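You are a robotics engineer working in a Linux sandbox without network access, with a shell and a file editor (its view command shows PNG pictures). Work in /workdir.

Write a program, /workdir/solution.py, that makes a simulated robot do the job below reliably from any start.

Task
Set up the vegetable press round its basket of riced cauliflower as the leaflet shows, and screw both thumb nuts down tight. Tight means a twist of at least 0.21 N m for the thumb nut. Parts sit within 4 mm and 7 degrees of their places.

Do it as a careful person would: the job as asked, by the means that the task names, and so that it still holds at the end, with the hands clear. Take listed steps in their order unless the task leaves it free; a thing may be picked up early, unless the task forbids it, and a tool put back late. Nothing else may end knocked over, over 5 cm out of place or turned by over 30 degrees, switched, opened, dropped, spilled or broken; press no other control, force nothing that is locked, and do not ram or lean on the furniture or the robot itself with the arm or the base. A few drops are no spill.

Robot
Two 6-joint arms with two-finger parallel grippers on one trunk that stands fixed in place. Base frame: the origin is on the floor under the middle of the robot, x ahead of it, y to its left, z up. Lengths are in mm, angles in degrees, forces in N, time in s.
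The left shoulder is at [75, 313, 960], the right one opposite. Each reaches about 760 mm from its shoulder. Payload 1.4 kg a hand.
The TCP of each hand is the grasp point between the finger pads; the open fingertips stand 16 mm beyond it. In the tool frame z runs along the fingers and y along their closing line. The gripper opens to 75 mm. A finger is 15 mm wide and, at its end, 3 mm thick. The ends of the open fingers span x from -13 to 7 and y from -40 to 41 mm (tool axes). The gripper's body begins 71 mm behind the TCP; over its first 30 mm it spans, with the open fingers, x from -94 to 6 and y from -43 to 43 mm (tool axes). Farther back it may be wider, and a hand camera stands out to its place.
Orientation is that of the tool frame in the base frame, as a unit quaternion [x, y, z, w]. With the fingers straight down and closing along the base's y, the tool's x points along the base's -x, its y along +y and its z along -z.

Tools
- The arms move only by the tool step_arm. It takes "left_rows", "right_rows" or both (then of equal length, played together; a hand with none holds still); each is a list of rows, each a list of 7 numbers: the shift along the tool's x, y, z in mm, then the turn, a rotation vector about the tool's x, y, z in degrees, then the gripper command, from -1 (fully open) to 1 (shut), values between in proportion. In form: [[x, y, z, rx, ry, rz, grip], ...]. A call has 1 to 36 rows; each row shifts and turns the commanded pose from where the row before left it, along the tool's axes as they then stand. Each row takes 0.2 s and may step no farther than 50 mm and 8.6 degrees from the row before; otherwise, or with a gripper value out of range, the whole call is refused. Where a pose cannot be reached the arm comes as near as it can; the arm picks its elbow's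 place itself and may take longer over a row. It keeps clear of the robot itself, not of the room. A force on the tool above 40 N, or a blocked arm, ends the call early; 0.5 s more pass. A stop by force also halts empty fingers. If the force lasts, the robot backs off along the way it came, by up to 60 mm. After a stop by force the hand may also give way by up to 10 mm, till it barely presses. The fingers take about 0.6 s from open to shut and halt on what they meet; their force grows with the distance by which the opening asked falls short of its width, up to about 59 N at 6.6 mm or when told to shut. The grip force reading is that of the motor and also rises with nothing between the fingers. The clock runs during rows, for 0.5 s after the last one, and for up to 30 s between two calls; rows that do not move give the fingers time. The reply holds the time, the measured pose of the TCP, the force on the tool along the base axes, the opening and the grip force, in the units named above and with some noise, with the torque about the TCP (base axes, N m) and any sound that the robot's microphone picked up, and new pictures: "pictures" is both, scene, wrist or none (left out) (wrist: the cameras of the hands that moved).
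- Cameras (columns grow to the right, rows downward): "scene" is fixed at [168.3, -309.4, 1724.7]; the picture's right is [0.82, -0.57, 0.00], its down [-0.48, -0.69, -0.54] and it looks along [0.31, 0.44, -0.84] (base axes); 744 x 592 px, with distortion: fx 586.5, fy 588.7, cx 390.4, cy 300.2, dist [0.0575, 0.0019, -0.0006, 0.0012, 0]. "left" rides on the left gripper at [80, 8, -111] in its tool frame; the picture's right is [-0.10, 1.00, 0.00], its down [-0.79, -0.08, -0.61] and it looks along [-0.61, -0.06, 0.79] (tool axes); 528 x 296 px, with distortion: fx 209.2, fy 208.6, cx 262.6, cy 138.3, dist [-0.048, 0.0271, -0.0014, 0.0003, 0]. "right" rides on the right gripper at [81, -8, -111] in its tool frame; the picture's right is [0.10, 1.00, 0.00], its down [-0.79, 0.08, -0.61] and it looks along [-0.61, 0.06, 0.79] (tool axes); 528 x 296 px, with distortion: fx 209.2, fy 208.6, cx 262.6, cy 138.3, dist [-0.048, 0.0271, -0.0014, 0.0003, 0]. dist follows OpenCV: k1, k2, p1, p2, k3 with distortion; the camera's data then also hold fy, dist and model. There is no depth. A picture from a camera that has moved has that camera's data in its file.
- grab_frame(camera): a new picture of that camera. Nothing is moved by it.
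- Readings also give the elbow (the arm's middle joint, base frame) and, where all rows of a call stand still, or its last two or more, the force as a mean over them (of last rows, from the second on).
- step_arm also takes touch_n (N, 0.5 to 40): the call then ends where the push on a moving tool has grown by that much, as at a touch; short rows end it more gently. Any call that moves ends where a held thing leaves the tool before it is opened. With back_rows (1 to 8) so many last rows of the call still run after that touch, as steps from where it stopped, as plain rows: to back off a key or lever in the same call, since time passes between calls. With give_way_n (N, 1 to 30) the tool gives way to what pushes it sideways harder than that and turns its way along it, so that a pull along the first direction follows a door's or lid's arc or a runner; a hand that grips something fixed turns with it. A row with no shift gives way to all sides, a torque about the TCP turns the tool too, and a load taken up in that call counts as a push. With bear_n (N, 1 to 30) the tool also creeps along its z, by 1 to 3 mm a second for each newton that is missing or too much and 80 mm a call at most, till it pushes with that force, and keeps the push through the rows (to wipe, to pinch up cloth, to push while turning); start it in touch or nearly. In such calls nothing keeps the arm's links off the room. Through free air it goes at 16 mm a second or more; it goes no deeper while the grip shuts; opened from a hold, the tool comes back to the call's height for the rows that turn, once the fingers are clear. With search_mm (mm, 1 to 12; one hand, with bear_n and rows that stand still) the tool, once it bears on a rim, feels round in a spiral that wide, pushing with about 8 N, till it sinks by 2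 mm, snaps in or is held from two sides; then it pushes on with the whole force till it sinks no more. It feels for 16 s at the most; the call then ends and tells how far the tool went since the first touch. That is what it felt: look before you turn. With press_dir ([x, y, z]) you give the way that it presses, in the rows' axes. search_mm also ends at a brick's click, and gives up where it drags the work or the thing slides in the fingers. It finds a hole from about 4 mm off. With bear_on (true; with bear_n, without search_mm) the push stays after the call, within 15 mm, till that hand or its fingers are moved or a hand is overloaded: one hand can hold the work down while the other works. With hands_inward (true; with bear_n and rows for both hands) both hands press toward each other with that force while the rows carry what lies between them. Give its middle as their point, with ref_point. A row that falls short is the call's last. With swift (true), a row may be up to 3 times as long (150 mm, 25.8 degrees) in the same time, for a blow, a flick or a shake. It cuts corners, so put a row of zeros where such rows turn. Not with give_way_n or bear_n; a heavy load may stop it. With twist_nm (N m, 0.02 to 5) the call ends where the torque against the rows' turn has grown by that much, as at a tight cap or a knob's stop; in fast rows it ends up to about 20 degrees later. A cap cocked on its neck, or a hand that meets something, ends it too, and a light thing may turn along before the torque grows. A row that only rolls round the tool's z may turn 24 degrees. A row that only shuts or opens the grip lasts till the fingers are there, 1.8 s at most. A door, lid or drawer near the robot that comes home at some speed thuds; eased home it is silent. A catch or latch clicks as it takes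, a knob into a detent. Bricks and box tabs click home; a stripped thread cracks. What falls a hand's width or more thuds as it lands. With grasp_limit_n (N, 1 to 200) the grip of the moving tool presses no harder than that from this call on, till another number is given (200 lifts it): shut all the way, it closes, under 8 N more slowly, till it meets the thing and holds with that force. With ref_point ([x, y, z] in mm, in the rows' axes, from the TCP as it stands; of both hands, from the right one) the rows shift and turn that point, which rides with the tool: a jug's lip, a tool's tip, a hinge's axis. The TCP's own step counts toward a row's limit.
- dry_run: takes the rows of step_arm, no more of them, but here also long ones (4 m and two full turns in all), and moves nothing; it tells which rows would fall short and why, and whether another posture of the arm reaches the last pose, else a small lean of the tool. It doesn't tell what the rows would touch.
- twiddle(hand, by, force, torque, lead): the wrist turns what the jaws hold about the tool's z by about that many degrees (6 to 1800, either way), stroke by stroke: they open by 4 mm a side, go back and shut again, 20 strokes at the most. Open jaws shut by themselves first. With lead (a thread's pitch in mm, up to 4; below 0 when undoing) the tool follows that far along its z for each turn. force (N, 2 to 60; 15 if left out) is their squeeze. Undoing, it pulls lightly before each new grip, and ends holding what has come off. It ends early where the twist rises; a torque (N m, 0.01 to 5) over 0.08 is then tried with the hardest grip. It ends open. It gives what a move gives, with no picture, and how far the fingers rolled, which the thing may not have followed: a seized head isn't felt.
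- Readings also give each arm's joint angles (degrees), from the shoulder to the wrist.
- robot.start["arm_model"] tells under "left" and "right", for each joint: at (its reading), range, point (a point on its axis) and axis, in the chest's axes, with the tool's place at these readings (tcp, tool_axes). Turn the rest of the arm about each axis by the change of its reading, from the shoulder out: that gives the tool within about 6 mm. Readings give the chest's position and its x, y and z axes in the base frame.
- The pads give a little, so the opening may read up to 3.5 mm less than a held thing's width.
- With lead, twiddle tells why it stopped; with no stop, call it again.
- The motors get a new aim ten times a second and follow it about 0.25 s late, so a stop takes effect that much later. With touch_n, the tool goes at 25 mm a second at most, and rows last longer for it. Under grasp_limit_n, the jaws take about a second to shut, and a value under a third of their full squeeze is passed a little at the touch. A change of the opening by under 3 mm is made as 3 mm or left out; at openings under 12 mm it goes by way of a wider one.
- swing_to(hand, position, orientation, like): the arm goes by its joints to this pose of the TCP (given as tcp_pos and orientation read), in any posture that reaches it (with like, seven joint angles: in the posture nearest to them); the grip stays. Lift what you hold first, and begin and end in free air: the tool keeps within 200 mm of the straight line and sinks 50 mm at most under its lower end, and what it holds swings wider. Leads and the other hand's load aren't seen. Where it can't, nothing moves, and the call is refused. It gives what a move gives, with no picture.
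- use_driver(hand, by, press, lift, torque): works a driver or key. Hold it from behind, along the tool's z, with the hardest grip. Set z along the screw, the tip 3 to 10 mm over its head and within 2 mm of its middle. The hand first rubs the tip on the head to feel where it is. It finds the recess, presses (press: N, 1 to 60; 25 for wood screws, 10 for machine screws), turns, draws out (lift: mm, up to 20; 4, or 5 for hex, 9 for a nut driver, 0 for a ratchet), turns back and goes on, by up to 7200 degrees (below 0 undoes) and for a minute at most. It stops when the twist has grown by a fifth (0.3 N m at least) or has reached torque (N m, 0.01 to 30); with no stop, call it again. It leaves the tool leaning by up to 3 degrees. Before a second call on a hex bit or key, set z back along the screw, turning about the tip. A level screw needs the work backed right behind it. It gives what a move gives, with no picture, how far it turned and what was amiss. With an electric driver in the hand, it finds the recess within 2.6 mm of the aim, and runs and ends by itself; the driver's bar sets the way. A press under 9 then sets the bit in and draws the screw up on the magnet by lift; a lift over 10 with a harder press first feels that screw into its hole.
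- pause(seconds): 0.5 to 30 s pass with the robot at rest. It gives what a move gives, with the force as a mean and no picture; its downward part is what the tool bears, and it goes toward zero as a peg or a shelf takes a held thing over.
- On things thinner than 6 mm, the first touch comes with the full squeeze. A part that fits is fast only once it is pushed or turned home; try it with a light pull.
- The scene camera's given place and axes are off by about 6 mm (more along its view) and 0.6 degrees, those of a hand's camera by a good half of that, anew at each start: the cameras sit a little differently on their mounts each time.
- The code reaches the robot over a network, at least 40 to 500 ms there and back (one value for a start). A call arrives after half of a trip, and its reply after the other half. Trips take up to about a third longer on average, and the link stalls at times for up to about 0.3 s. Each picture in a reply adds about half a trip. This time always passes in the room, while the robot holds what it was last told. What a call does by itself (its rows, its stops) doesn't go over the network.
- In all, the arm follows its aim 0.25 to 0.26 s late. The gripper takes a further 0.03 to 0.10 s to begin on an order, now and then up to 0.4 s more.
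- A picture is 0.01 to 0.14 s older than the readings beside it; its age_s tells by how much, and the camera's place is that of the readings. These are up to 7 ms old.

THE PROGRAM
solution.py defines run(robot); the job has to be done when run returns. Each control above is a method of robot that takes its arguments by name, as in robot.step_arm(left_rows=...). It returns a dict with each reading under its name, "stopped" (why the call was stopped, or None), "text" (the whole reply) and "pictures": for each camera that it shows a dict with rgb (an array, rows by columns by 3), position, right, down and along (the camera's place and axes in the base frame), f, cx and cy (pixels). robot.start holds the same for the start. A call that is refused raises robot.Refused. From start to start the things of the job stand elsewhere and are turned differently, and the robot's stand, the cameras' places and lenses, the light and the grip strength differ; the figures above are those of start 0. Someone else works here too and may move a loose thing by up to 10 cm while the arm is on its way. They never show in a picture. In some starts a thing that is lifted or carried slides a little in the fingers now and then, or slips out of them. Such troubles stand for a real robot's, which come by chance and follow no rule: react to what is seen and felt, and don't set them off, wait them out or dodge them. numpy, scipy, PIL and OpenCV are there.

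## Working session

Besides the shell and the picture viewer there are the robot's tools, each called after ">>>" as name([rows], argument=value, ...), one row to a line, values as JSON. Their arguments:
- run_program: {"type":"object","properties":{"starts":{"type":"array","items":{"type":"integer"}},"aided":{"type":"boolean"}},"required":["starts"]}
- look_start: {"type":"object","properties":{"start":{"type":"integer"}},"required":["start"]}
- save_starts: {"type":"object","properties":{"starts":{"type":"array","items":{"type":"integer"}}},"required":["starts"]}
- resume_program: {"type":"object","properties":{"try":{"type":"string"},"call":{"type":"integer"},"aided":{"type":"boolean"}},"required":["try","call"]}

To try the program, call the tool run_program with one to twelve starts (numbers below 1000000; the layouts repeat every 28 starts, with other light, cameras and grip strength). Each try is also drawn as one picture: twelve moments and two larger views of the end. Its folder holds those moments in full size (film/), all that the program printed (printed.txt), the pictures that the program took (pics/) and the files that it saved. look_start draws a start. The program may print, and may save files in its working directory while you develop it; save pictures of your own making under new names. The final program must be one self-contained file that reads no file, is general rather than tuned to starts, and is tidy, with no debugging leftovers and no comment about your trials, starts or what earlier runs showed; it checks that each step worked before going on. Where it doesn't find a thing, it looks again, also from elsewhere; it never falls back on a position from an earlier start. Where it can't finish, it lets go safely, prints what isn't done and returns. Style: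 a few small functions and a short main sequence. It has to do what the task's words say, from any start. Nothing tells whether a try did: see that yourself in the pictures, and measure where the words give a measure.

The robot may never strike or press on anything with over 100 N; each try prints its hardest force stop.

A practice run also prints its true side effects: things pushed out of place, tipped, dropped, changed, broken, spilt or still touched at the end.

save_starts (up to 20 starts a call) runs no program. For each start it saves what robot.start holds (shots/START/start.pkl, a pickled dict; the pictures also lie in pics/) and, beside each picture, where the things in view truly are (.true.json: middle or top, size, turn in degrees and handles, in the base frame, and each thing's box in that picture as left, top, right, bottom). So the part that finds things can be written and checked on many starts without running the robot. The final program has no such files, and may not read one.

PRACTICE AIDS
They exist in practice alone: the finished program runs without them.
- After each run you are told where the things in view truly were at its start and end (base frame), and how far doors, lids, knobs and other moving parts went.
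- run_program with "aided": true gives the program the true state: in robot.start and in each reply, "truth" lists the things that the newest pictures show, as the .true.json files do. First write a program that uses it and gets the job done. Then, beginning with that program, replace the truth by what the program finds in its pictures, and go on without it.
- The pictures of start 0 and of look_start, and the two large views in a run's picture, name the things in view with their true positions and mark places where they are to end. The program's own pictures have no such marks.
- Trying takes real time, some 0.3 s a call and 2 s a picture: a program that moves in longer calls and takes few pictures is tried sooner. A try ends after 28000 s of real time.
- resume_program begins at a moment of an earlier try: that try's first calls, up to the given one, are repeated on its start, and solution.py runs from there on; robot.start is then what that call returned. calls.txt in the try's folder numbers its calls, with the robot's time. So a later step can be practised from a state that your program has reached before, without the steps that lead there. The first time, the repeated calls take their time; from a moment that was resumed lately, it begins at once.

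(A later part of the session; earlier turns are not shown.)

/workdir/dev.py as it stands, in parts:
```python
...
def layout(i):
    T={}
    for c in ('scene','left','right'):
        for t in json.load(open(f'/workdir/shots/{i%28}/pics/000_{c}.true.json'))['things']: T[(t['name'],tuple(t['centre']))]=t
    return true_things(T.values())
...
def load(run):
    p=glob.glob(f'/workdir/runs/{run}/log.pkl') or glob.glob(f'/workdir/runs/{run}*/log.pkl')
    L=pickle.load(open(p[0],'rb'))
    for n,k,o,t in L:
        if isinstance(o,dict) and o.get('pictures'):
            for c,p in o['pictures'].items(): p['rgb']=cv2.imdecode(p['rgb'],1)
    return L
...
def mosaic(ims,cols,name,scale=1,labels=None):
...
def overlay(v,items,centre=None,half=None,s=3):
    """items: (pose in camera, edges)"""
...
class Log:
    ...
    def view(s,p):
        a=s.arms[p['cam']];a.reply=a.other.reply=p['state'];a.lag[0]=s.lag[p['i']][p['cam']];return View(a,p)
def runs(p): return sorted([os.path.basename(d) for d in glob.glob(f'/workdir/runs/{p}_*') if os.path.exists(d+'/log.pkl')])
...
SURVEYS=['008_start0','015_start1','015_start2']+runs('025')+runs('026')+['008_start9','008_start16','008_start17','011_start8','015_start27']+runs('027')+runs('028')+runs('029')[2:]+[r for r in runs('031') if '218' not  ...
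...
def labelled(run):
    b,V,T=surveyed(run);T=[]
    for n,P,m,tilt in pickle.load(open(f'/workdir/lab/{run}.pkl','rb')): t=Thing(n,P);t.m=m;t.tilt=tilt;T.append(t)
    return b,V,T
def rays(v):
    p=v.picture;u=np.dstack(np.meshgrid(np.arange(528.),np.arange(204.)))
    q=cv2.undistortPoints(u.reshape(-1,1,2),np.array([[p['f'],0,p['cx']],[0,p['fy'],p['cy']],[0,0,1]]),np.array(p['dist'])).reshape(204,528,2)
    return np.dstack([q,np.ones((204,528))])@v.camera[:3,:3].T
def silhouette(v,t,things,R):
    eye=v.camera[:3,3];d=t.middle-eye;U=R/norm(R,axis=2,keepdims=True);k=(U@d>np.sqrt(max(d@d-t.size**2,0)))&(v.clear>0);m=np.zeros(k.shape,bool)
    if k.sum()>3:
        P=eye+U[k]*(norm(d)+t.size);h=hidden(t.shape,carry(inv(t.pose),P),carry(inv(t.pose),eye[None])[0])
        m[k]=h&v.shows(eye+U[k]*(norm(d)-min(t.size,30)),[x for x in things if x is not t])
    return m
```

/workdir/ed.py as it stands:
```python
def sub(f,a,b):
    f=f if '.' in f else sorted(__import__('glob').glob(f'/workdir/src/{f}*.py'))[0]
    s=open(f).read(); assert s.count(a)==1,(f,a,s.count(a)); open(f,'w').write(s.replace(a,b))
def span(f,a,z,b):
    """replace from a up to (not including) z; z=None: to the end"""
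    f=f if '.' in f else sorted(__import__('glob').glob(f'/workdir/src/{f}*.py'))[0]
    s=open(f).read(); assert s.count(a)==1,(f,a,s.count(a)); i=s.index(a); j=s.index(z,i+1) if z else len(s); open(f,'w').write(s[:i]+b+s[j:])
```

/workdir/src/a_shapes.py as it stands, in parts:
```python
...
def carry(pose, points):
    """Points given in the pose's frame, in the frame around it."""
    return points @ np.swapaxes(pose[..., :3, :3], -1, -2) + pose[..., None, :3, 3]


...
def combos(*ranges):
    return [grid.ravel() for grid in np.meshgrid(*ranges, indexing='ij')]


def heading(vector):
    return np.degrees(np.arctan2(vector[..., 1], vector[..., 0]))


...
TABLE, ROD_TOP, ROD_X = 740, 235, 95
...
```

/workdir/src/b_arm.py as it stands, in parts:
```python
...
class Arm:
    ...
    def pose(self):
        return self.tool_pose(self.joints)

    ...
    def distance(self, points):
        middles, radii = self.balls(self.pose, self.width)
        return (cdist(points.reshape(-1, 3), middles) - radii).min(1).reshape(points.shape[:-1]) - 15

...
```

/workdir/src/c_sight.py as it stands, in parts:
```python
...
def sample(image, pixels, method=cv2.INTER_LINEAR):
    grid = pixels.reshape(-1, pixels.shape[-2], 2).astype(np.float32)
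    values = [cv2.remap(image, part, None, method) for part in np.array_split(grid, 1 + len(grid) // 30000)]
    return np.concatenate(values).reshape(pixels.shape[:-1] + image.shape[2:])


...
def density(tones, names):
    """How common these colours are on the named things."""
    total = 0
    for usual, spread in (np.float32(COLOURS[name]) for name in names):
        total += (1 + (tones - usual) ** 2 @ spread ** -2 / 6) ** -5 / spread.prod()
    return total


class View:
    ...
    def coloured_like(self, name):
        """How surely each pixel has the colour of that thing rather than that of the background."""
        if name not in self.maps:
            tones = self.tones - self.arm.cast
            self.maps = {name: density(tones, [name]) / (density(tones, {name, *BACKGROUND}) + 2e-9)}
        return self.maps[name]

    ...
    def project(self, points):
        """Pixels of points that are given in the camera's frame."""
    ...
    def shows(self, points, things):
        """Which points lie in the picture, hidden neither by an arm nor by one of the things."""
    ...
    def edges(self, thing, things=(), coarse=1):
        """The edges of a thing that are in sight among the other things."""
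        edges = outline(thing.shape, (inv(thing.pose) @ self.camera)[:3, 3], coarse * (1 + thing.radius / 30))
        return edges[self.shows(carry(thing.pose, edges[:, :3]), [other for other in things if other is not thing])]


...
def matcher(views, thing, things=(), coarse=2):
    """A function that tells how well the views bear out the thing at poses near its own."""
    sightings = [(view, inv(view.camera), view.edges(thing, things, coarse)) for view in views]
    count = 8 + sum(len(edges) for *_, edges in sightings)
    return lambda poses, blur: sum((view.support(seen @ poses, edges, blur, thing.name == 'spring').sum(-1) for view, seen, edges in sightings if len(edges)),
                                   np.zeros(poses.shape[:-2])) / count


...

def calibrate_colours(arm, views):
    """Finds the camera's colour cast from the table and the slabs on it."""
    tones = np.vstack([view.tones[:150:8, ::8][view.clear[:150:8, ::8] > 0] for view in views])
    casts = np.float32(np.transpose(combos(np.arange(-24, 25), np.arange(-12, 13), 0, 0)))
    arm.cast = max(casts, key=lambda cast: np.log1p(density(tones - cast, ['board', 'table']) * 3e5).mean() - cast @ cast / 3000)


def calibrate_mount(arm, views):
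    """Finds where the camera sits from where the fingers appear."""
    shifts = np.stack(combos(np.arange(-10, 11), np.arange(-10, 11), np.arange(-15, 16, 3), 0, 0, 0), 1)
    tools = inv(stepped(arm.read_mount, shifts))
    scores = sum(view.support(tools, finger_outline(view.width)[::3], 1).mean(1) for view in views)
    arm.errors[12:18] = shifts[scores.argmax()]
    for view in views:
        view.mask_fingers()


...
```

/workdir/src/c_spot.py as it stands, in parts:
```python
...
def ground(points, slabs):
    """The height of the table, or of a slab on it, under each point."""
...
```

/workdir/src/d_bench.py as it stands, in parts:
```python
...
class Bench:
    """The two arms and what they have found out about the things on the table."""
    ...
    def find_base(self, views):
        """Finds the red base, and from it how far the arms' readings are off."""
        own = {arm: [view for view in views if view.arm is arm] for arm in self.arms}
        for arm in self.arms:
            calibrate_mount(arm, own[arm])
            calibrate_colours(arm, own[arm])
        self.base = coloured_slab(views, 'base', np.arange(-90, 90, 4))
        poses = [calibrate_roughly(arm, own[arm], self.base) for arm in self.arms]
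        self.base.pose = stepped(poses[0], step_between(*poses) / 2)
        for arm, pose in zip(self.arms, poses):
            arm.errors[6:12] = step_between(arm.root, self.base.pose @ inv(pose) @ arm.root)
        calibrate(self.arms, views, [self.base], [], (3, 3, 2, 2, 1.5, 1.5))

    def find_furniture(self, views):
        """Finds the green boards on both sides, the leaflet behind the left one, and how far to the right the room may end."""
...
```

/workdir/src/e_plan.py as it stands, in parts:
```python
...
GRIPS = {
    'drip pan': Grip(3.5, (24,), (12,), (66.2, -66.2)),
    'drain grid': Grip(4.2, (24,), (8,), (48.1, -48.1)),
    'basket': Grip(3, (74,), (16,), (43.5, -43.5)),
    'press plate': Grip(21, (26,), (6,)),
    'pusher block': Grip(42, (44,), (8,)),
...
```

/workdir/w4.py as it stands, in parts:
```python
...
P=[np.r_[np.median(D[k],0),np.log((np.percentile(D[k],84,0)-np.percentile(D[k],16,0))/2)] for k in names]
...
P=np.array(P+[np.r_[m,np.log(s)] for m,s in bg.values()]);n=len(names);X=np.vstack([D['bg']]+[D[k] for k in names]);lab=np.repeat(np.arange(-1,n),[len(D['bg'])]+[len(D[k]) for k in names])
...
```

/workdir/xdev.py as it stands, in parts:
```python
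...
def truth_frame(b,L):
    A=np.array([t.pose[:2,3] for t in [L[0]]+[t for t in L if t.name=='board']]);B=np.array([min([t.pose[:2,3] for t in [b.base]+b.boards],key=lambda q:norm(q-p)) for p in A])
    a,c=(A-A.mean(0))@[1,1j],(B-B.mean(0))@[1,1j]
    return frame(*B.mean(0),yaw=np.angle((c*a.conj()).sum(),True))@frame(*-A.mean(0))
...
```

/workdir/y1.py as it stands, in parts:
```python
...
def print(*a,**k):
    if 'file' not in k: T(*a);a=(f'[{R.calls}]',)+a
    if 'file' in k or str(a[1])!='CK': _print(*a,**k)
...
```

```bash
cd /workdir && cat dev.py ed.py y1.py mk.sh && cat sv.py w6.py && ls lab | wc -l && ls && ls runs* 2>/dev/null | tail -40
```

```text
import os; os.environ["OMP_NUM_THREADS"]=os.environ["OPENBLAS_NUM_THREADS"]="1"
import glob,pickle,json,time,sys
for _f in sorted(glob.glob('/workdir/src/*.py')): exec(compile(open(_f).read(),_f,'exec'))
np.set_printoptions(suppress=True,linewidth=200,precision=2)
NAMES={'press base':'base','press basket':'basket','spring collar':'collar','parts board':'board','press leaflet':'leaflet'}
def true_things(lst):
    out=[]
    for t in lst:
        n=NAMES.get(t['name'],t['name'])
        T=frame(*t['centre'],yaw=t['yaw'],pitch=t['tilt'])@frame(z=-t['size'][2]/2)
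        if n=='board': T=T@frame(yaw=90)
        if n=='leaflet': T=frame(*t['centre'][:2],740,yaw=t['yaw']+90)@frame(-95,pitch=31)
        if n in('base','board'): T[2,3]=740
        elif t['tilt']==0: T[2,3]=t['foot_top_z'][0]
        th=Thing(n,T);th.raw=t;out.append(th)
    return out
def layout(i):
    T={}
    for c in ('scene','left','right'):
        for t in json.load(open(f'/workdir/shots/{i%28}/pics/000_{c}.true.json'))['things']: T[(t['name'],tuple(t['centre']))]=t
    return true_things(T.values())
class Fake:
    def __init__(s,i): s.start=pickle.load(open(f'/workdir/shots/{i}/start.pkl','rb'))
def load(run):
    p=glob.glob(f'/workdir/runs/{run}/log.pkl') or glob.glob(f'/workdir/runs/{run}*/log.pkl')
    L=pickle.load(open(p[0],'rb'))
    for n,k,o,t in L:
        if isinstance(o,dict) and o.get('pictures'):
            for c,p in o['pictures'].items(): p['rgb']=cv2.imdecode(p['rgb'],1)
    return L
def pics(L):
    out=[];last=L[0][2]
    for i,(n,k,o,t) in enumerate(L):
        if isinstance(o,dict) and 'left_tcp_pos' in o: last=o
        if isinstance(o,dict) and o.get('pictures'):
            for c,p in o['pictures'].items(): out.append(dict(p,cam=c,state=last,i=i,truth=o.get('truth')))
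    return out
def mosaic(ims,cols,name,scale=1,labels=None):
    ims=[cv2.resize(np.ascontiguousarray(i),None,fx=scale,fy=scale,interpolation=cv2.INTER_CUBIC if scale>=1 else cv2.INTER_AREA) for i in ims]
    h=max(i.shape[0] for i in ims);w=max(i.shape[1] for i in ims)
    rows=-(-len(ims)//cols); M=np.zeros((rows*h,cols*w,3),np.uint8)
    for k,i in enumerate(ims):
        if labels is not None:
            cv2.putText(i,str(labels[k]),(3,13),0,.45,(0,0,0),3,cv2.LINE_AA);cv2.putText(i,str(labels[k]),(3,13),0,.45,(255,255,0),1,cv2.LINE_AA)
        M[k//cols*h:k//cols*h+i.shape[0],k%cols*w:k%cols*w+i.shape[1]]=i
    cv2.imwrite('/workdir/v/'+name+'.png',M[:,:,::-1])
def overlay(v,items,centre=None,half=None,s=3):
    """items: (pose in camera, edges)"""
    if centre is None: u=np.zeros(2,int);size=(528*s,210*s)
    else: u=np.round(centre).astype(int)-half;size=(int(2*half*s),)*2
    im=cv2.warpAffine(v.picture['rgb'],np.array([[s,0,-u[0]*s],[0,s,-u[1]*s]],float),size,flags=cv2.INTER_CUBIC)
    for k,(P,E) in enumerate(items):
        for q in v.project(carry(P,E[:,:3])):
            if abs(q).max()<2000: cv2.circle(im,tuple(np.round((q-u)*s*16).astype(int).tolist()),12,[(0,255,255),(255,0,255),(255,255,0)][k%3],-1,cv2.LINE_AA,4)
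    return im
cv2.setNumThreads(1)
class Log:
    def __init__(s,run):
        s.L=load(run);s.start=s.L[0][2] if s.L[0][2]['time']<5 else pickle.load(open(sorted(glob.glob(f'/workdir/runs/*_{run.split("_")[1]}/log.pkl'))[0],'rb'))[0][2];s.P=[p for p in pics(s.L) if p['cam']!='scene' and p['i']];s.arms={h:Arm(s,h) for h in('left','right')};s.n=int(run.split('start')[1]);s.arms['left'].other=s.arms['right'];s.arms['right'].other=s.arms['left']
        lag={h:0 for h in s.arms};q={h:a.joints[0] for h,a in s.arms.items()};s.lag=[]
        for n,k,o,t in s.L:
            if 'left_tcp_pos' in o:
                for h,a in s.arms.items():
                    if h+'_rows' in k: a.reply=o;j=solve_joints(a.side,a.read_pose)[0];lag[h]=np.clip(lag[h]+q[h]-j,-SLACK[0],SLACK[0]);q[h]=j
            s.lag.append(dict(lag))
        for a in s.arms.values():
            f=f'/workdir/lab/cast_{s.n}_{a.name}.pkl'
            if not os.path.exists(f): calibrate_colours(a,[s.view(p) for p in s.P[:10] if p['cam']==a.name]);pickle.dump(a.cast,open(f,'wb'))
            a.cast=pickle.load(open(f,'rb'))
    def view(s,p):
        a=s.arms[p['cam']];a.reply=a.other.reply=p['state'];a.lag[0]=s.lag[p['i']][p['cam']];return View(a,p)
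def runs(p): return sorted([os.path.basename(d) for d in glob.glob(f'/workdir/runs/{p}_*') if os.path.exists(d+'/log.pkl')])
_x=open('/workdir/xdev.py').read();exec(_x[_x.index('def truth_frame'):_x.index('def resumed')])
def trace(run,first,last=None,hand=None):
    L=load(run)
    for i,(n,k,o,t) in list(enumerate(L))[first:last]:
        for h in ('left','right'):
            if (h+'_rows' in k or k.get('hand')==h) and hand in(None,h):
                print(i,h[0],len(k.get(h+'_rows',[])),*[f'{x}={y}' for x,y in k.items() if 'rows' not in x and x!='press_dir'],o[h+'_tcp_pos'],o[h+'_wrist_force'],o[h+'_width'],o['stopped'] or '')

SURVEYS=['008_start0','015_start1','015_start2']+runs('025')+runs('026')+['008_start9','008_start16','008_start17','011_start8','015_start27']+runs('027')+runs('028')+runs('029')[2:]+[r for r in runs('031') if '218' not in r]
def surveyed(run):
    """bench without parts, survey views, true parts"""
    g=Log(run);arms=list(g.arms.values());N=[k for n,k,o,t in g.L if n=='note' and 'errors' in k]
    if N:
        b=Bench(g);T=[Thing(*x) for x in N[0]['things']];b.base=T[0];b.boards=T[1:3];b.furniture+=[Thing('leaflet', b.boards[0].pose @ frame(195, pitch=31))];E=N[0]['errors']
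    else: b=restore(None,first_ck(run));E=[a.errors for a in b.arms]
    for a,e in zip(arms,E): a.errors=np.r_[e,0][:19]
    b.arms=arms;b.loose=[];V=[g.view(p) for p in g.P[:28 if run<'027' else 30]]
    if run<'025': calibrate(arms,V,b.things,b.things,(3,2,2,1.5))
    L=layout(g.n);M=truth_frame(b,L);T=[]
    for t in L:
        if t.name in GRIPS: t.pose=M@t.pose;T.append(t)
    return b,V,T
def seen_bench(i):
    b=Bench(Fake(i))
    if i==26:
        L=layout(i);b.base=L[0];b.boards=sorted([t for t in L if t.name=='board'],key=lambda t:-t.pose[1,3])
    else:
        L=[Thing(*x) for x in pickle.load(open(f'/workdir/seen/{i}.pkl','rb'))];b.base=L[0];b.boards=L[1:3]
        for a,e in zip(b.arms,pickle.load(open(f'/workdir/seen/e{i}.pkl','rb'))): a.errors=np.r_[e,0][:19]
    b.loose=[t for t in L if t.name in GRIPS];b.furniture+=[t for t in L if t.name=='leaflet']+[Thing('wall', b.boards[-1].pose @ frame(y=-390))]
    return b
def calls(run): return [x for x in pickle.load(open(f'/workdir/runs/{run}/log.pkl','rb')) if x[0]!='note']
def tr2(run,a,b,off=0):
    L=calls(run)
    for i in range(a,b+1):
        n,k,o,t=L[i-off];h='left' if 'left_rows' in k else 'right';print(i,h[0],len(k[h+'_rows']),np.sum(k[h+'_rows'],0)[:6].round().astype(int),o[h+'_tcp_pos'],o[h+'_wrist_force'],o[h+'_width'],np.round(o[h+'_joint angles']).astype(int),(o['stopped'] or '')[:60])
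def first_ck(run):
    n=run.split('start')[1]
    C=glob.glob(f'/workdir/runs/{run}/ck/*.pkl')
    return min(C,key=lambda p:int(os.path.basename(p)[:-4]))
def run_bench(run):
    g=Log(run);b=restore(None,first_ck(run))
    for a,o in zip(g.arms.values(),b.arms): a.errors=o.errors
    b.arms=list(g.arms.values());g.at={p['i']:p for p in g.P}
    return b,g
def notes(g,tag): return [k for n,k,o,t in g.L if n=='note' and k.get('shot')==tag]
def crop(v,c,r=30,size=110,items=()):
    q=carry(inv(v.camera),c[None]);half=int(r*209/q[0,2])+1
    return overlay(v,[(inv(v.camera)@t.pose,v.edges(t,(),2)) for t in items],v.project(q)[0],half,size/2/half)
def labelled(run):
    b,V,T=surveyed(run);T=[]
    for n,P,m,tilt in pickle.load(open(f'/workdir/lab/{run}.pkl','rb')): t=Thing(n,P);t.m=m;t.tilt=tilt;T.append(t)
    return b,V,T
def rays(v):
    p=v.picture;u=np.dstack(np.meshgrid(np.arange(528.),np.arange(204.)))
    q=cv2.undistortPoints(u.reshape(-1,1,2),np.array([[p['f'],0,p['cx']],[0,p['fy'],p['cy']],[0,0,1]]),np.array(p['dist'])).reshape(204,528,2)
    return np.dstack([q,np.ones((204,528))])@v.camera[:3,:3].T
def silhouette(v,t,things,R):
    eye=v.camera[:3,3];d=t.middle-eye;U=R/norm(R,axis=2,keepdims=True);k=(U@d>np.sqrt(max(d@d-t.size**2,0)))&(v.clear>0);m=np.zeros(k.shape,bool)
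    if k.sum()>3:
        P=eye+U[k]*(norm(d)+t.size);h=hidden(t.shape,carry(inv(t.pose),P),carry(inv(t.pose),eye[None])[0])
        m[k]=h&v.shows(eye+U[k]*(norm(d)-min(t.size,30)),[x for x in things if x is not t])
    return m
def sub(f,a,b):
    f=f if '.' in f else sorted(__import__('glob').glob(f'/workdir/src/{f}*.py'))[0]
    s=open(f).read(); assert s.count(a)==1,(f,a,s.count(a)); open(f,'w').write(s.replace(a,b))
def span(f,a,z,b):
    """replace from a up to (not including) z; z=None: to the end"""
    f=f if '.' in f else sorted(__import__('glob').glob(f'/workdir/src/{f}*.py'))[0]
    s=open(f).read(); assert s.count(a)==1,(f,a,s.count(a)); i=s.index(a); j=s.index(z,i+1) if z else len(s); open(f,'w').write(s[:i]+b+s[j:])
# instrumented full run
LIMIT=3500
import sys
_out=open('trace.txt','w');R=None
def T(*a):
    print(f'[{R.calls}]',*a,file=_out,flush=True)
_print=print
def print(*a,**k):
    if 'file' not in k: T(*a);a=(f'[{R.calls}]',)+a
    if 'file' in k or str(a[1])!='CK': _print(*a,**k)
def shot(tag,v,*things):
    R.note(shot=tag,call=v.call,items=[(t.name,inv(v.camera)@t.pose) for t in things])
def wrap(owner,name):
    def deco(g):
        f=getattr(owner,name) if owner else globals()[name]
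        h=lambda *a,**k:g(f,*a,**k)
        setattr(owner,name,h) if owner else globals().__setitem__(name,h)
    return deco
@wrap(Arm,'look')
def _(f,a):
    v=f(a);v.call=len(R.log)-1;return v
@wrap(None,'spot')
def _(f,views,name,places,*a):
    r=f(views,name,places,*a);T('   spot',name,len(views),len(places),round(r[0],2),Thing(name,r[1]).middle.round(),round(lean(r[1])));return r
@wrap(None,'refine')
def _(f,views,part,things,spread,blurs):
    who=sys._getframe(2).f_code.co_name;p=part.pose;m=f(views,part,things,spread,blurs)
    T('   refine',who,round(m,2),np.array([matcher([v],part,things)(part.pose,1) for v in views]),'d',(part.pose-p)[:3,3].round(1),step_between(p,part.pose)[3:].round(1),'lean',round(lean(part.pose),1),*(['err']+[v.error[:3].round(1) for v in views] if views[0].error.any() else []))
    if who!='inspect' or len(blurs)==3:
        for v in views[-1 if who=='take' else 0:]: shot(who,v,part,*([t for t in things if t.name=='base'] if v.error.any() else []))
    return m
@wrap(None,'take')
def _(f,b,a,part,hold,views):
    T(' take',part.name,a.name,'tilt',round((270-np.degrees(np.arctan2(hold[2,0],hold[2,2])))%360-90),part.middle.round(),round(lean(part.pose)));f(b,a,part,hold,views);T('   width',a.width,(a.hold-hold)[:3,3].round(1))
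@wrap(None,'lower')
def _(f,a,tool,step):
    c=R.calls;z=(a.pose-tool)[2,3];r=f(a,tool,step);T('   lower',sys._getframe(2).f_code.co_name,round(z,1),'left',round(r,1),R.calls-c,'calls',(a.pose-tool)[:3,3].round(1),(a.pose@a.hold)[:3,3].round(1));return r
@wrap(None,'stroke')
def _(f,a,way,*x):
    c=len(R.log);r=f(a,way,*x);T('   stroke',a.name,round(180-lean(way[0])),len(r[0])*5,r[1],*[f"{o[a.name+'_wrist_torque'][2]:.2f}" for n,k,o,t in R.log[c:] if o and o[a.name+'_gripper_force']>20]);return r
@wrap(Arm,'play')
def _(f,a,*x,**k):
    try: return f(a,*x,**k)
    finally:
        s=[l for l in a.reply['text'].split('\n') if l and not l.startswith(('left','right','chest','time','pic','stops so'))]
        if s: T('   !',s)
def main(r):
    global R;R=r;b=resumed(r)
    try:
        if not b: b=Bench(r);b.survey();checkpoint(b,'survey');T(*[a.errors.round(1) for a in b.arms])
        for name in STEPS:
            if any(t.name==name for t in b.loose): T('==',name);fit_parts(b,name);checkpoint(b,name)
            if name==LAST: break
        else: tighten_nuts(b)
        print('done')
    except Failed as trouble: print(f'Not done: {trouble}.')
    withdraw(b)
LAST=None
#!/bin/bash
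( echo 'import os; os.environ["OMP_NUM_THREADS"]=os.environ["OPENBLAS_NUM_THREADS"]="1"'; cat src/*.py main.txt rec.py xdev.py "$@" ) > solution.py
"""survey result vs truth"""
from dev import *
for run in [r for p in sys.argv[1:] for r in runs(p) if glob.glob(f"runs/{r}/ck")]:
    b=restore(None,first_ck(run));L=layout(int(run.split('start')[1]));M=truth_frame(b,L);s=run+' '+os.path.basename(first_ck(run))
    for t in L:
        if t.name in GRIPS:
            t.pose=M@t.pose;d=min(norm(p.middle-t.middle) for p in b.loose if p.name==t.name)
            if d>6: s+=f' {t.name}:{d:.0f}'
    print(s,'elbow',*[a.errors[18].round(1) for a in b.arms])
from dev import *
import dev
E=[]
for run in (SURVEYS+['031_start218']+runs('007'))[int(sys.argv[1])::2]:
    g=Log(run);V=[g.view(p) for p in g.P[:10]];b=Bench(g);b.arms=list(g.arms.values());L=layout(g.n)
    try: b.find_base(V);b.find_furniture(V)
    except Failed as e: print(run,e);continue
    M=truth_frame(b,L);e=[min(norm((M@t.pose-s.pose)[:2,3]) for t in L if t.name==s.name) for s in b.slabs]+[matcher(V,s,b.slabs)(s.pose,1) for s in b.slabs]
    if max(e[:3])>8 and max(e[:3])<400 or min(e[3:])<.25: print(run,np.array(e))
165
b0.py
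c1.py
c10.py
c11.py
c12.py
c13.py
c2.py
c3.py
c4.py
c5.py
c6.py
c7.py
c8.py
c9.py
cam.py
d1.py
d2.py
d3.py
d4.py
d5.py
d6.py
d7.py
dev.py
ed.py
fit0.py
g4.py
g5.py
g6.py
geo.py
geo2.py
geo3.py
j1.py
j2.py
j3.py
j4.py
k1.py
k2.py
kin.py
lab
lg.py
m1.py
main.txt
mk.sh
o0.txt
o1.txt
old_e.txt
p1.py
p2.py
p3.py
p4.py
pics
rec.py
runs
s1.py
s2.py
s3.py
s4.py
s5.py
s6.py
s7.py
s8.py
seen
shots
shots.py
solution.py
src
src_old
start0
sv.py
t1.py
t2.py
t3.py
t4.py
tab.py
tr.sh
v
w1.py
w2.py
w3.py
w4.py
w5.py
w6.py
x1.py
x10.py
x11.py
x12.py
x13.py
x2.py
x3.py
x4.py
x5.py
x6.py
x7.py
x8.py
x9.py
x_common.py
xdev.py
y1.py
025_start153
025_start154
025_start155
025_start158
026_start159
026_start160
026_start161
026_start162
026_start163
026_start164
026_start165
026_start173
027_start1
027_start2
027_start4
027_start6
028_start15
028_start18
028_start24
028_start25
029_start16
029_start18
029_start5
029_start7
030_start16
030_start18
030_start5
030_start7
031_start196
031_start201
031_start203
031_start209
031_start211
031_start214
031_start215
031_start216
031_start218
031_start219
031_start221
031_start223
```

View /workdir/start0/pics/000_scene.png

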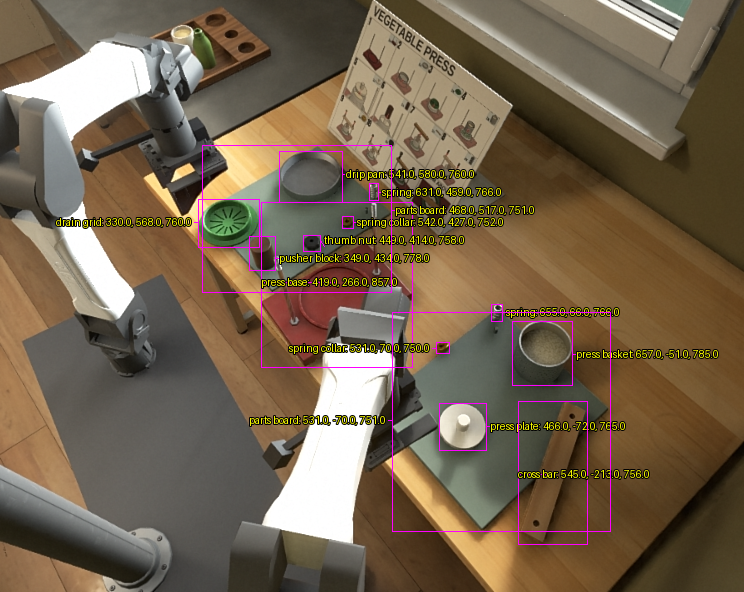

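```bash
cd /workdir && cat > w7.py <<'E'
from dev import *
ims=[]
for run in ['031_start196','031_start218']:
    g=Log(run);V=[g.view(p) for p in g.P[:10]];b=Bench(g);b.arms=list(g.arms.values())
    b.find_base(V);print([a.cast for a in b.arms])
    for v in V[1::2]:
        ims+= [v.picture['rgb'][:204],np.dstack([np.uint8(255*v.coloured_like('board'))]*3)]
mosaic(ims,4,'a',.7)
E
python3 w7.py
```

```text
[array([-9., -2.,  0.,  0.], dtype=float32), array([24., -5.,  0.,  0.], dtype=float32)]
[array([6., 5., 0., 0.], dtype=float32), array([ 9., -6.,  0.,  0.], dtype=float32)]
```

View /workdir/v/a.png

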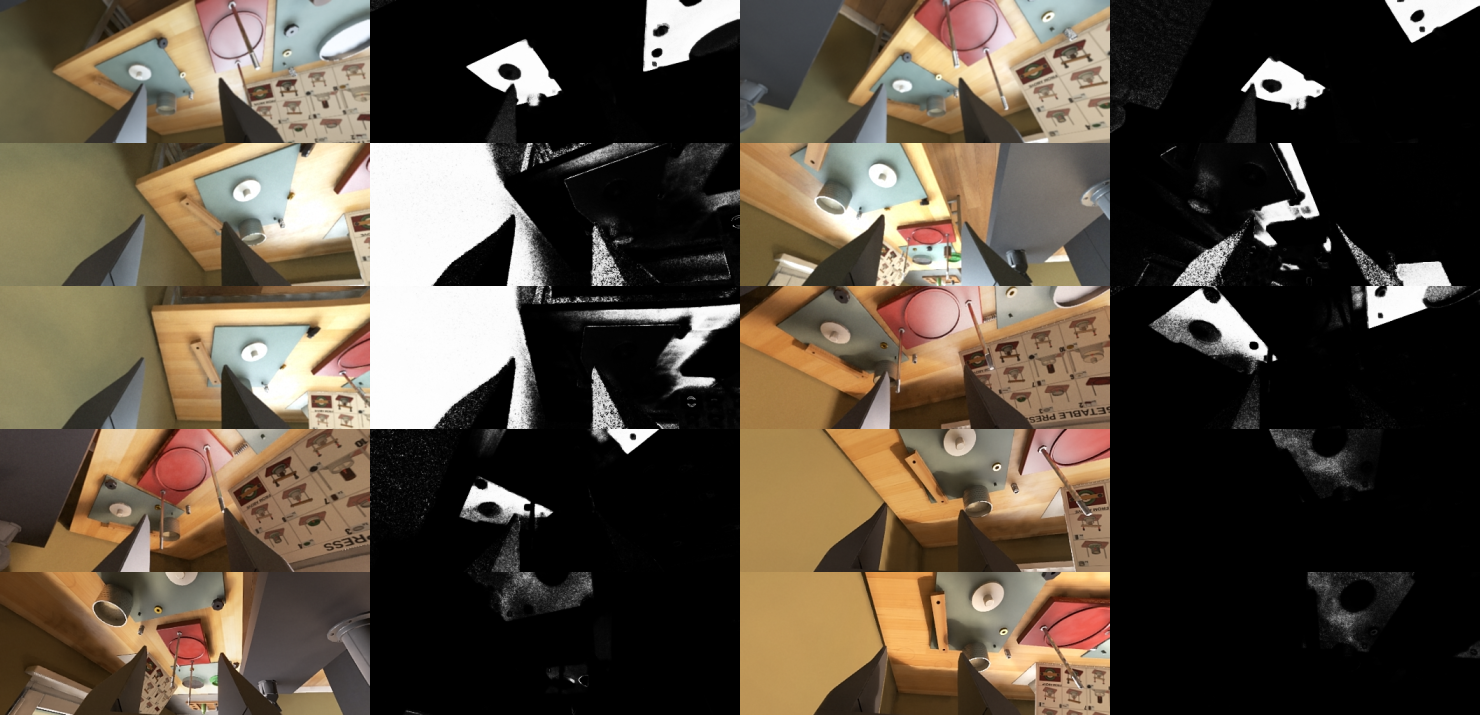

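```bash
cd /workdir && cat > w8.py <<'E'
from dev import *
for i in range(28):
    L=layout(i);b=[t for t in L if t.name=='base'][0]
    print(i,b.pose[:2,3].round(),round(heading(b.pose[:3,0])),*[f"{(t.pose-b.pose)[:2,3].round()} {round((heading(t.pose[:3,0])+90)%180-90)}" for t in L if t.name=='board'])
E
python3 w8.py; cat c13.py | head -50; ls -t *.py | head -12
```

```text
0 [419. 266.] -178 [ 49. 251.] 6 [ 112. -336.] 6
1 [387. 136.] -163 [-42. 278.] 7 [  29. -301.] 6
2 [451.  33.] -88 [ -10. -298.] 2 [-28. 292.] 2
3 [438.  98.] 154 [ -20. -288.] -3 [  9. 301.] -3
4 [442.  77.] -159 [ 22. 294.] 4 [  61. -295.] 4
5 [362. -34.] -94 [  2. 301.] -2 [ -23. -289.] -2
6 [391. 107.] -81 [ -11. -294.] 3 [-42. 293.] 3
7 [404. 186.] 28 [-47. 303.] 6 [  24. -282.] 4
8 [399. 101.] -165 [ -25. -307.] -4 [ 41. 283.] -6
9 [391. 120.] -173 [ 25. 281.] -5 [ -17. -308.] -4
10 [328. 186.] 167 [  41. -326.] 2 [-12. 288.] 5
11 [431.  91.] -78 [-31. 295.] 7 [  46. -287.] 5
12 [339.  -4.] 173 [ 10. 315.] 0 [  15. -280.] 1
13 [426.  58.] -167 [ -4. 282.] -2 [ -29. -307.] -2
14 [472. 165.] 7 [-24. 272.] 0 [  -6. -315.] 1
15 [316. 176.] -1 [  74. -298.] 1 [ 58. 305.] 2
16 [ 467. -149.] 152 [-198. -241.] -38
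17 [500. 121.] 159 [ 31. 275.] -6 [ -19. -315.] -9
18 [457. 143.] -89 [ -22. -296.] 1 [-28. 294.] 1
19 [441.  68.] 4 [  25. -281.] 6 [-20. 310.] 3
20 [350. 100.] -153 [  10. -297.] 0 [ 11. 293.] 0
21 [446. 108.] 14 [   1. -302.] 2 [-15. 288.] 2
22 [376. 152.] -87 [  16. -292.] 5 [-38. 296.] 5
23 [466. 148.] -176 [   0. -329.] -4 [ 36. 259.] -4
24 [434. 165.] -91 [-19. 295.] -1 [ -30. -295.] -1
25 [433.  54.] -94 [ -51. -277.] -6 [ 12. 310.] -6
26 [411.  99.] 9 [ 27. 278.] 1 [  37. -312.] 1
27 [402.  58.] -85 [-27. 301.] 3 [   8. -288.] 3
from dev import *
import dev;dev.MW=1
ims=[]
for run in ('028_start25','026_start165'):
    b,g=run_bench(run);V=[g.view(p) for p in g.P[:30]];a=b.arms[0];W=[v for v in V if v.arm is a and stretch(v.joints)]
    print([(round(stretch(v.joints),2),[len(v.edges(t)) for t in b.slabs]) for v in W])
    for k in np.arange(0,3,.25):
        a.errors[18]=k;print(k,np.array([matcher(W,t)(t.pose,1.5) for t in b.slabs]))
    v=max(W,key=lambda v:stretch(v.joints))
    for k in (0,2):
        a.errors[18]=k;C=inv(v.camera);ims.append(overlay(v,[(C@q.pose,v.edges(q)) for q in b.slabs],s=2))
    for r in (3,2,2,1.5): calibrate(b.arms,V,b.slabs,b.slabs,(r,));print(a.errors[18])
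mosaic(ims,2,'a',.8)
w8.py
w7.py
w6.py
dev.py
w5.py
w4.py
w3.py
b0.py
m1.py
w2.py
w1.py
sv.py
```

```bash
cd /workdir && cat > /tmp/e.py <<'E'
from ed import *
span('c_si','def calibrate_colours','def calibrate_mount','''def calibrate_colours(arm, views, base):
    """Finds the camera's colour cast from the table and the boards beside the base."""
    points = base.pose[:3, 3] + np.transpose(combos(np.arange(-70, 200, 12), np.arange(-400, 400, 12), 0))
    tones = np.vstack([sample(view.tones, view.project(carry(inv(view.camera), points)))[view.shows(points, [base])] for view in views])
    casts = np.float32(np.transpose(combos(np.arange(-24, 25), np.arange(-15, 16), 0, 0)))
    arm.cast = max(casts, key=lambda cast: np.log1p(density(tones - cast, ['board', 'table']) * 3e5).mean() - cast @ cast / 3000)


''')
sub('d','''            calibrate_colours(arm, own[arm])
''','')
sub('d','''self.base.pose @ inv(pose) @ arm.root)
''','''self.base.pose @ inv(pose) @ arm.root)
            calibrate_colours(arm, own[arm], self.base)
''')
E
PYTHONPATH=. python3 /tmp/e.py; cat w4.py w5.py; cat > w6.py <<'E'
from dev import *
import dev
E=[]
for run in (SURVEYS+['031_start218']+runs('007'))[int(sys.argv[1])::2]:
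    g=Log(run);V=[g.view(p) for p in g.P[:10]];b=Bench(g);b.arms=list(g.arms.values());L=layout(g.n);old=[a.cast for a in b.arms]
    for a in b.arms: a.cast=0
    try: b.find_base(V);b.find_furniture(V)
    except Failed as e: print(run,e);continue
    M=truth_frame(b,L);e=[min(norm((M@t.pose-s.pose)[:2,3]) for t in L if t.name==s.name) for s in b.slabs]+[matcher(V,s,b.slabs)(s.pose,1) for s in b.slabs]
    if max(e[:3])>8 and max(e[:3])<400 or min(e[3:])<.25: print(run,np.array(e))
    for a,o in zip(b.arms,old):
        if abs(a.cast-o).max()>2: print(run,a.name,o,a.cast)
        pickle.dump(a.cast,open(f'/workdir/lab/cast_{g.n}_{a.name}.pkl','wb'))
E
python3 w6.py 0 > o0.txt & python3 w6.py 1 > o1.txt; wait; cat o0.txt o1.txt
```

```text
from dev import *
from scipy.optimize import minimize
A,B=[pickle.load(open(f'/tmp/px{i}.pkl','rb')) for i in(0,1)];rng=np.random.default_rng(0);D={}
for k in A:
    X=np.vstack([A[k],B[k]]);X=X[np.isfinite(X).all(1)];X=X[rng.permutation(len(X))[:30000 if k=='bg' else 4000]]
    X[:,:2]+=rng.normal(0,.012,(len(X),2))
    D[k]=np.c_[.6*X[:,0]-.8*X[:,1],.8*X[:,0]+.6*X[:,1],X[:,2]+rng.normal(0,.14,len(X)),X[:,3]]*100
names=[k for k in D if k not in('bg','cross bar')]
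P=[np.r_[np.median(D[k],0),np.log((np.percentile(D[k],84,0)-np.percentile(D[k],16,0))/2)] for k in names]
bg={'wood':([42,-4,10,17],[15,4,45,15]),'board':([3,-9,0,17],[4,2,35,15]),'base':([45,45,-40,20],[20,22,45,20]),'any':([25,0,-30,50],[25,10,50,40])}
P=np.array(P+[np.r_[m,np.log(s)] for m,s in bg.values()]);n=len(names);X=np.vstack([D['bg']]+[D[k] for k in names]);lab=np.repeat(np.arange(-1,n),[len(D['bg'])]+[len(D[k]) for k in names])
S0=np.c_[np.exp(P[:,4:]),np.ones((len(P),4))];P0=P.copy()
def f(z,report=False):
    P=P0+z.reshape(-1,8)*S0;U=(X[:,None]-P[:,:4])/np.exp(P[:,4:]);q=1+(U**2).sum(-1)/6;d=q**-5*np.exp(-P[:,4:].sum(1));b=d[:,n:].sum(1,keepdims=True);p=d[:,:n]/(d[:,:n]+b)
    y=lab[:,None]==np.arange(n);w=y/4000+(lab[:,None]<0)*4/30000
    if report:
        for i,k in enumerate(names): print(f'{k:13}',P[i,:4].round(),np.exp(P[i,4:]).round(1),'in %.2f bg %.3f'%(p[y[:,i],i].mean(),p[lab<0,i].mean()),'others',np.array([p[lab==j,i].mean() for j in range(n)]))
        for i,k in enumerate(bg): print(k,P[n+i,:4].round(),np.exp(P[n+i,4:]).round(1))
    g=2*w*(p-y)*p*(1-p);G=np.c_[g,-g.sum(1,keepdims=True)*d[:,n:]/b];k=10/6/q[...,None]
    grad=np.c_[(G[...,None]*k*U/np.exp(P[:,4:])).sum(0),(G[...,None]*(k*U*U-1)).sum(0)]
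    return (w*(p-y)**2).sum()+.004*z@z,(grad*S0).ravel()+.008*z
f(np.zeros(P.size),1);r=minimize(f,np.zeros(P.size),jac=True,method='L-BFGS-B',options=dict(maxiter=80));print(r.fun);f(r.x,1)
from dev import *
import warnings;warnings.simplefilter('ignore')
O={**pickle.load(open('/tmp/w0.pkl','rb')),**pickle.load(open('/tmp/w1.pkl','rb'))};E=[];C={}
for run in (SURVEYS+['031_start218']+runs('030')+runs('007'))[int(sys.argv[1])::2]:
    g=Log(run);V=[g.view(p) for p in g.P[:10]]
    for a in g.arms.values():
        calibrate_colours(a,[v for v in V if v.arm is a]);C[g.n,a.side]=a.cast
        if run in O:
            R,S=O[run];r,gg,b=np.log(np.nanmedian(R[np.array(S)==a.side][:,1],0)+10);t=100*np.array([.6*r+.2*gg-.8*b,.8*r-1.4*gg+.6*b])-[3,-9];E.append(np.r_[a.cast[:2]-t,t])
            if abs(E[-1][:2]).max()>2.5: print(run,E[-1])
print(np.mean(E,0),np.std(E,0),np.abs(E).max(0),C.get((218,1)),C.get((218,-1)));pickle.dump(C,open(f'lab/cast{sys.argv[1]}.pkl','wb'))
025_start153 right [1. 4. 0. 0.] [-2.  5.  0.  0.]
008_start16 left [-2.  6.  0.  0.] [-5.  4.  0.  0.]
031_start196 right [24. -5.  0.  0.] [-8. -1.  0.  0.]
031_start215 left [-6. -3.  0.  0.] [-3. -4.  0.  0.]
031_start218 [ 57.28 107.19  54.02   0.57   0.19   0.6 ]
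031_start218 right [ 9. -6.  0.  0.] [5. 3. 0. 0.]
007_start117 left [11.  9.  0.  0.] [3. 1. 0. 0.]
```

```bash
cd /workdir && cat > w7.py <<'E'
from dev import *
ims=[]
for run in ['031_start218']:
    g=Log(run);V=[g.view(p) for p in g.P[:10]];b=Bench(g);b.arms=list(g.arms.values())
    b.find_base(V);print([a.cast for a in b.arms]);b.find_furniture(V)
    for v in V[:5]+V[7:8]:
        ims+= [overlay(v,[(inv(v.camera)@t.pose,v.edges(t)) for t in b.slabs],s=1),np.dstack([np.uint8(255*v.coloured_like('board'))]*3)]
mosaic(ims,4,'a',.7)
E
python3 w7.py
```

```text
[array([7., 4., 0., 0.], dtype=float32), array([5., 3., 0., 0.], dtype=float32)]
```

View /workdir/v/a.png

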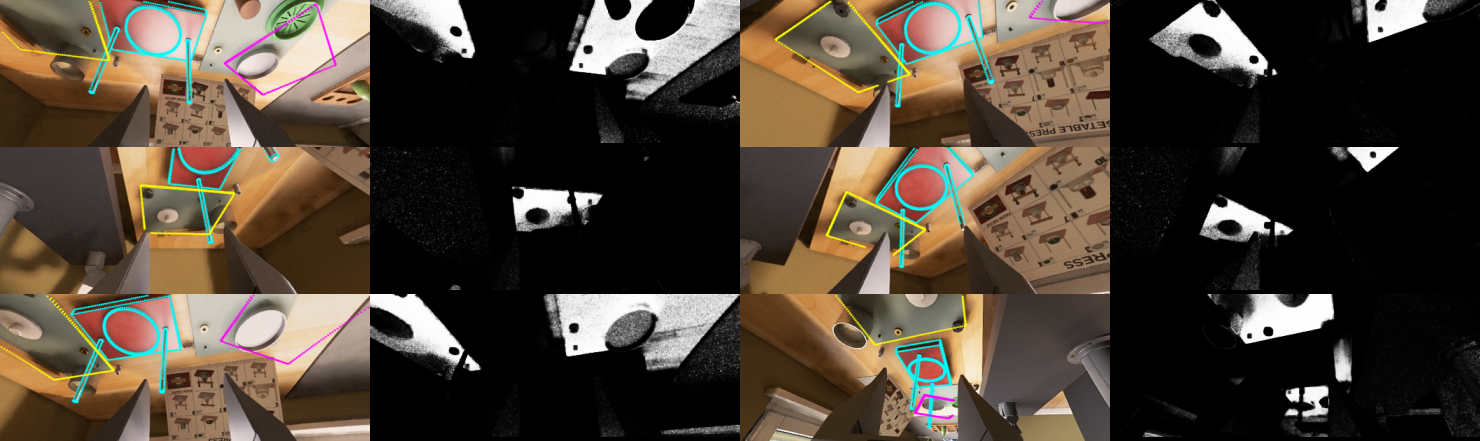

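```bash
cd /workdir && cat > w9.py <<'E'
from dev import *
D={k:[] for k in ['table','board','base']+list(GRIPS)}
rng=np.random.default_rng(0)
for run in SURVEYS[int(sys.argv[1])::2]:
    if not os.path.exists(f'lab/{run}.pkl'): print('no',run);continue
    b,V,T=labelled(run);A=b.slabs+T+b.furniture
    G=b.places;G=G[(G[:,0]>b.base.pose[0,3]-90)&(abs(G[:,1]-b.base.pose[1,3])<480)];h=ground(G,b.slabs);d=np.min([s.distance(G+[0,0,4]) for s in b.slabs],0);G[:,2]=h
    free=np.min([t.distance(G) for t in T],0)>10
    for v in V:
        rgb=v.picture['rgb'][:204]
        def add(k,px):
            px=px[rng.permutation(len(px))[:60]].round().astype(int)
            D[k].append(np.c_[rgb[px[:,1],px[:,0]],v.tones[px[:,1],px[:,0],3],np.tile(v.arm.cast[:2],(len(px),1)),np.full(len(px),SURVEYS.index(run))])
        for k,m in (('table',(h==TABLE)&(d>10)),('board',(abs(h-TABLE-8)<.1)),('base',h>TABLE+20)):
            P=G[m&free];P=P[v.shows(P+[0,0,1],A)]
            if len(P): add(k,v.project(carry(inv(v.camera),P)))
        R=rays(v)
        for t in T:
            if t.m>.3:
                s=silhouette(v,t,A,R);s=cv2.erode(np.uint8(s),np.ones((3,3)))
                if s.any(): add(t.name,np.argwhere(s)[:,::-1])
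pickle.dump({k:np.float32(np.vstack(x)) for k,x in D.items()},open(f'lab/px{sys.argv[1]}.pkl','wb'))
E
python3 w9.py 0 > o0.txt & python3 w9.py 1 > o1.txt; wait; cat o0.txt o1.txt; cat > w10.py <<'E'
from dev import *
A,B=[pickle.load(open(f'lab/px{i}.pkl','rb')) for i in(0,1)]
for k in A:
    X=np.vstack([A[k],B[k]]);r,g,b=np.log(X[:,:3]+10).T;w=100*(.6*r+.2*g-.8*b)-X[:,4];p=100*(.8*r-1.4*g+.6*b)-X[:,5];m=X[:,:3].max(1);s=f'{k:13}'
    for a,z in zip([0,30,60,100,140,180,210,230,245],[30,60,100,140,180,210,230,245,256]):
        q=(m>=a)&(m<z);s+=f'|{q.mean()*100:3.0f}% {np.median(w[q]):3.0f} {np.median(p[q]):3.0f}' if q.sum()>20 else '|'+' '*12
    print(s)
E
python3 w10.py
```

```text
table        |            |  0%  41  -1|  1%  58  -3|  8%  55  -2| 18%  50  -2| 23%  43  -4| 20%  36  -5| 13%  32  -5| 16%  24  -7
board        |            |  0%  14 -12| 10%   8 -10| 31%   4 -10| 37%   2  -9| 15%   2  -8|  4%   1  -8|  1%   1  -8|  1%   2  -7
base         |            |  0%  76  74|  3%  54  53| 17%  52  52| 42%  50  50| 22%  31  31|  9%  16  15|  4%  13  11|  4%   9   6
drip pan     |            |  1%  10   1| 19%   8  -1| 31%   6   0| 15%   4   1|  7%   3   1|  6%   1   0|  6%   2   0| 16%   2  -0
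drain grid   |            |  3%  29 -79| 20%  23 -72| 25%  14 -64| 27%  11 -60| 15%  10 -55|  6%   9 -52|  2%   9 -48|  1%   7 -38
basket       |  0%  55 -14|  4%  16  -8| 42%  16  -5| 36%  23  -3| 13%  24  -3|  3%  20  -4|  1%  15  -4|  0%  12  -4|  0%   8  -4
press plate  |            |  0%  20  -9|  1%  17  -4|  3%  15  -2| 13%  12  -1| 23%   9  -1| 24%   7  -1| 17%   6  -1| 20%   4  -1
pusher block |  1%  27   0| 18%  40   6| 35%  44   7| 23%  38  10| 16%  32   9|  5%  23   7|  1%  17   5|  0%  15   5|  0%  14   5
cross bar    |  0%  76  11|  0%  80  -6|  9%  60  -2| 31%  55  -1| 38%  51  -1| 14%  48  -2|  4%  47  -4|  2%  43  -4|  1%  41  -5
spring       |  0%  15   2|  3%  15  -1| 22%  14  -0| 36%  12   1| 25%   9   1|  9%   8   0|  3%   7  -0|  1%   6  -0|  1%   5  -1
collar       |  1%  87  -0|  4% 122 -44| 23% 100 -40| 25%  88 -31| 16%  75 -26|  8%  59 -23|  6%  43 -20|  6%  22 -10| 12%  17 -10
thumb nut    |  7%   8  -1| 41%   6   2| 33%   4   2| 10%   2   1|  6%   2   1|  2%   2   0|  1%   3  -0|  0%   3  -1|  0%   3  -1
```

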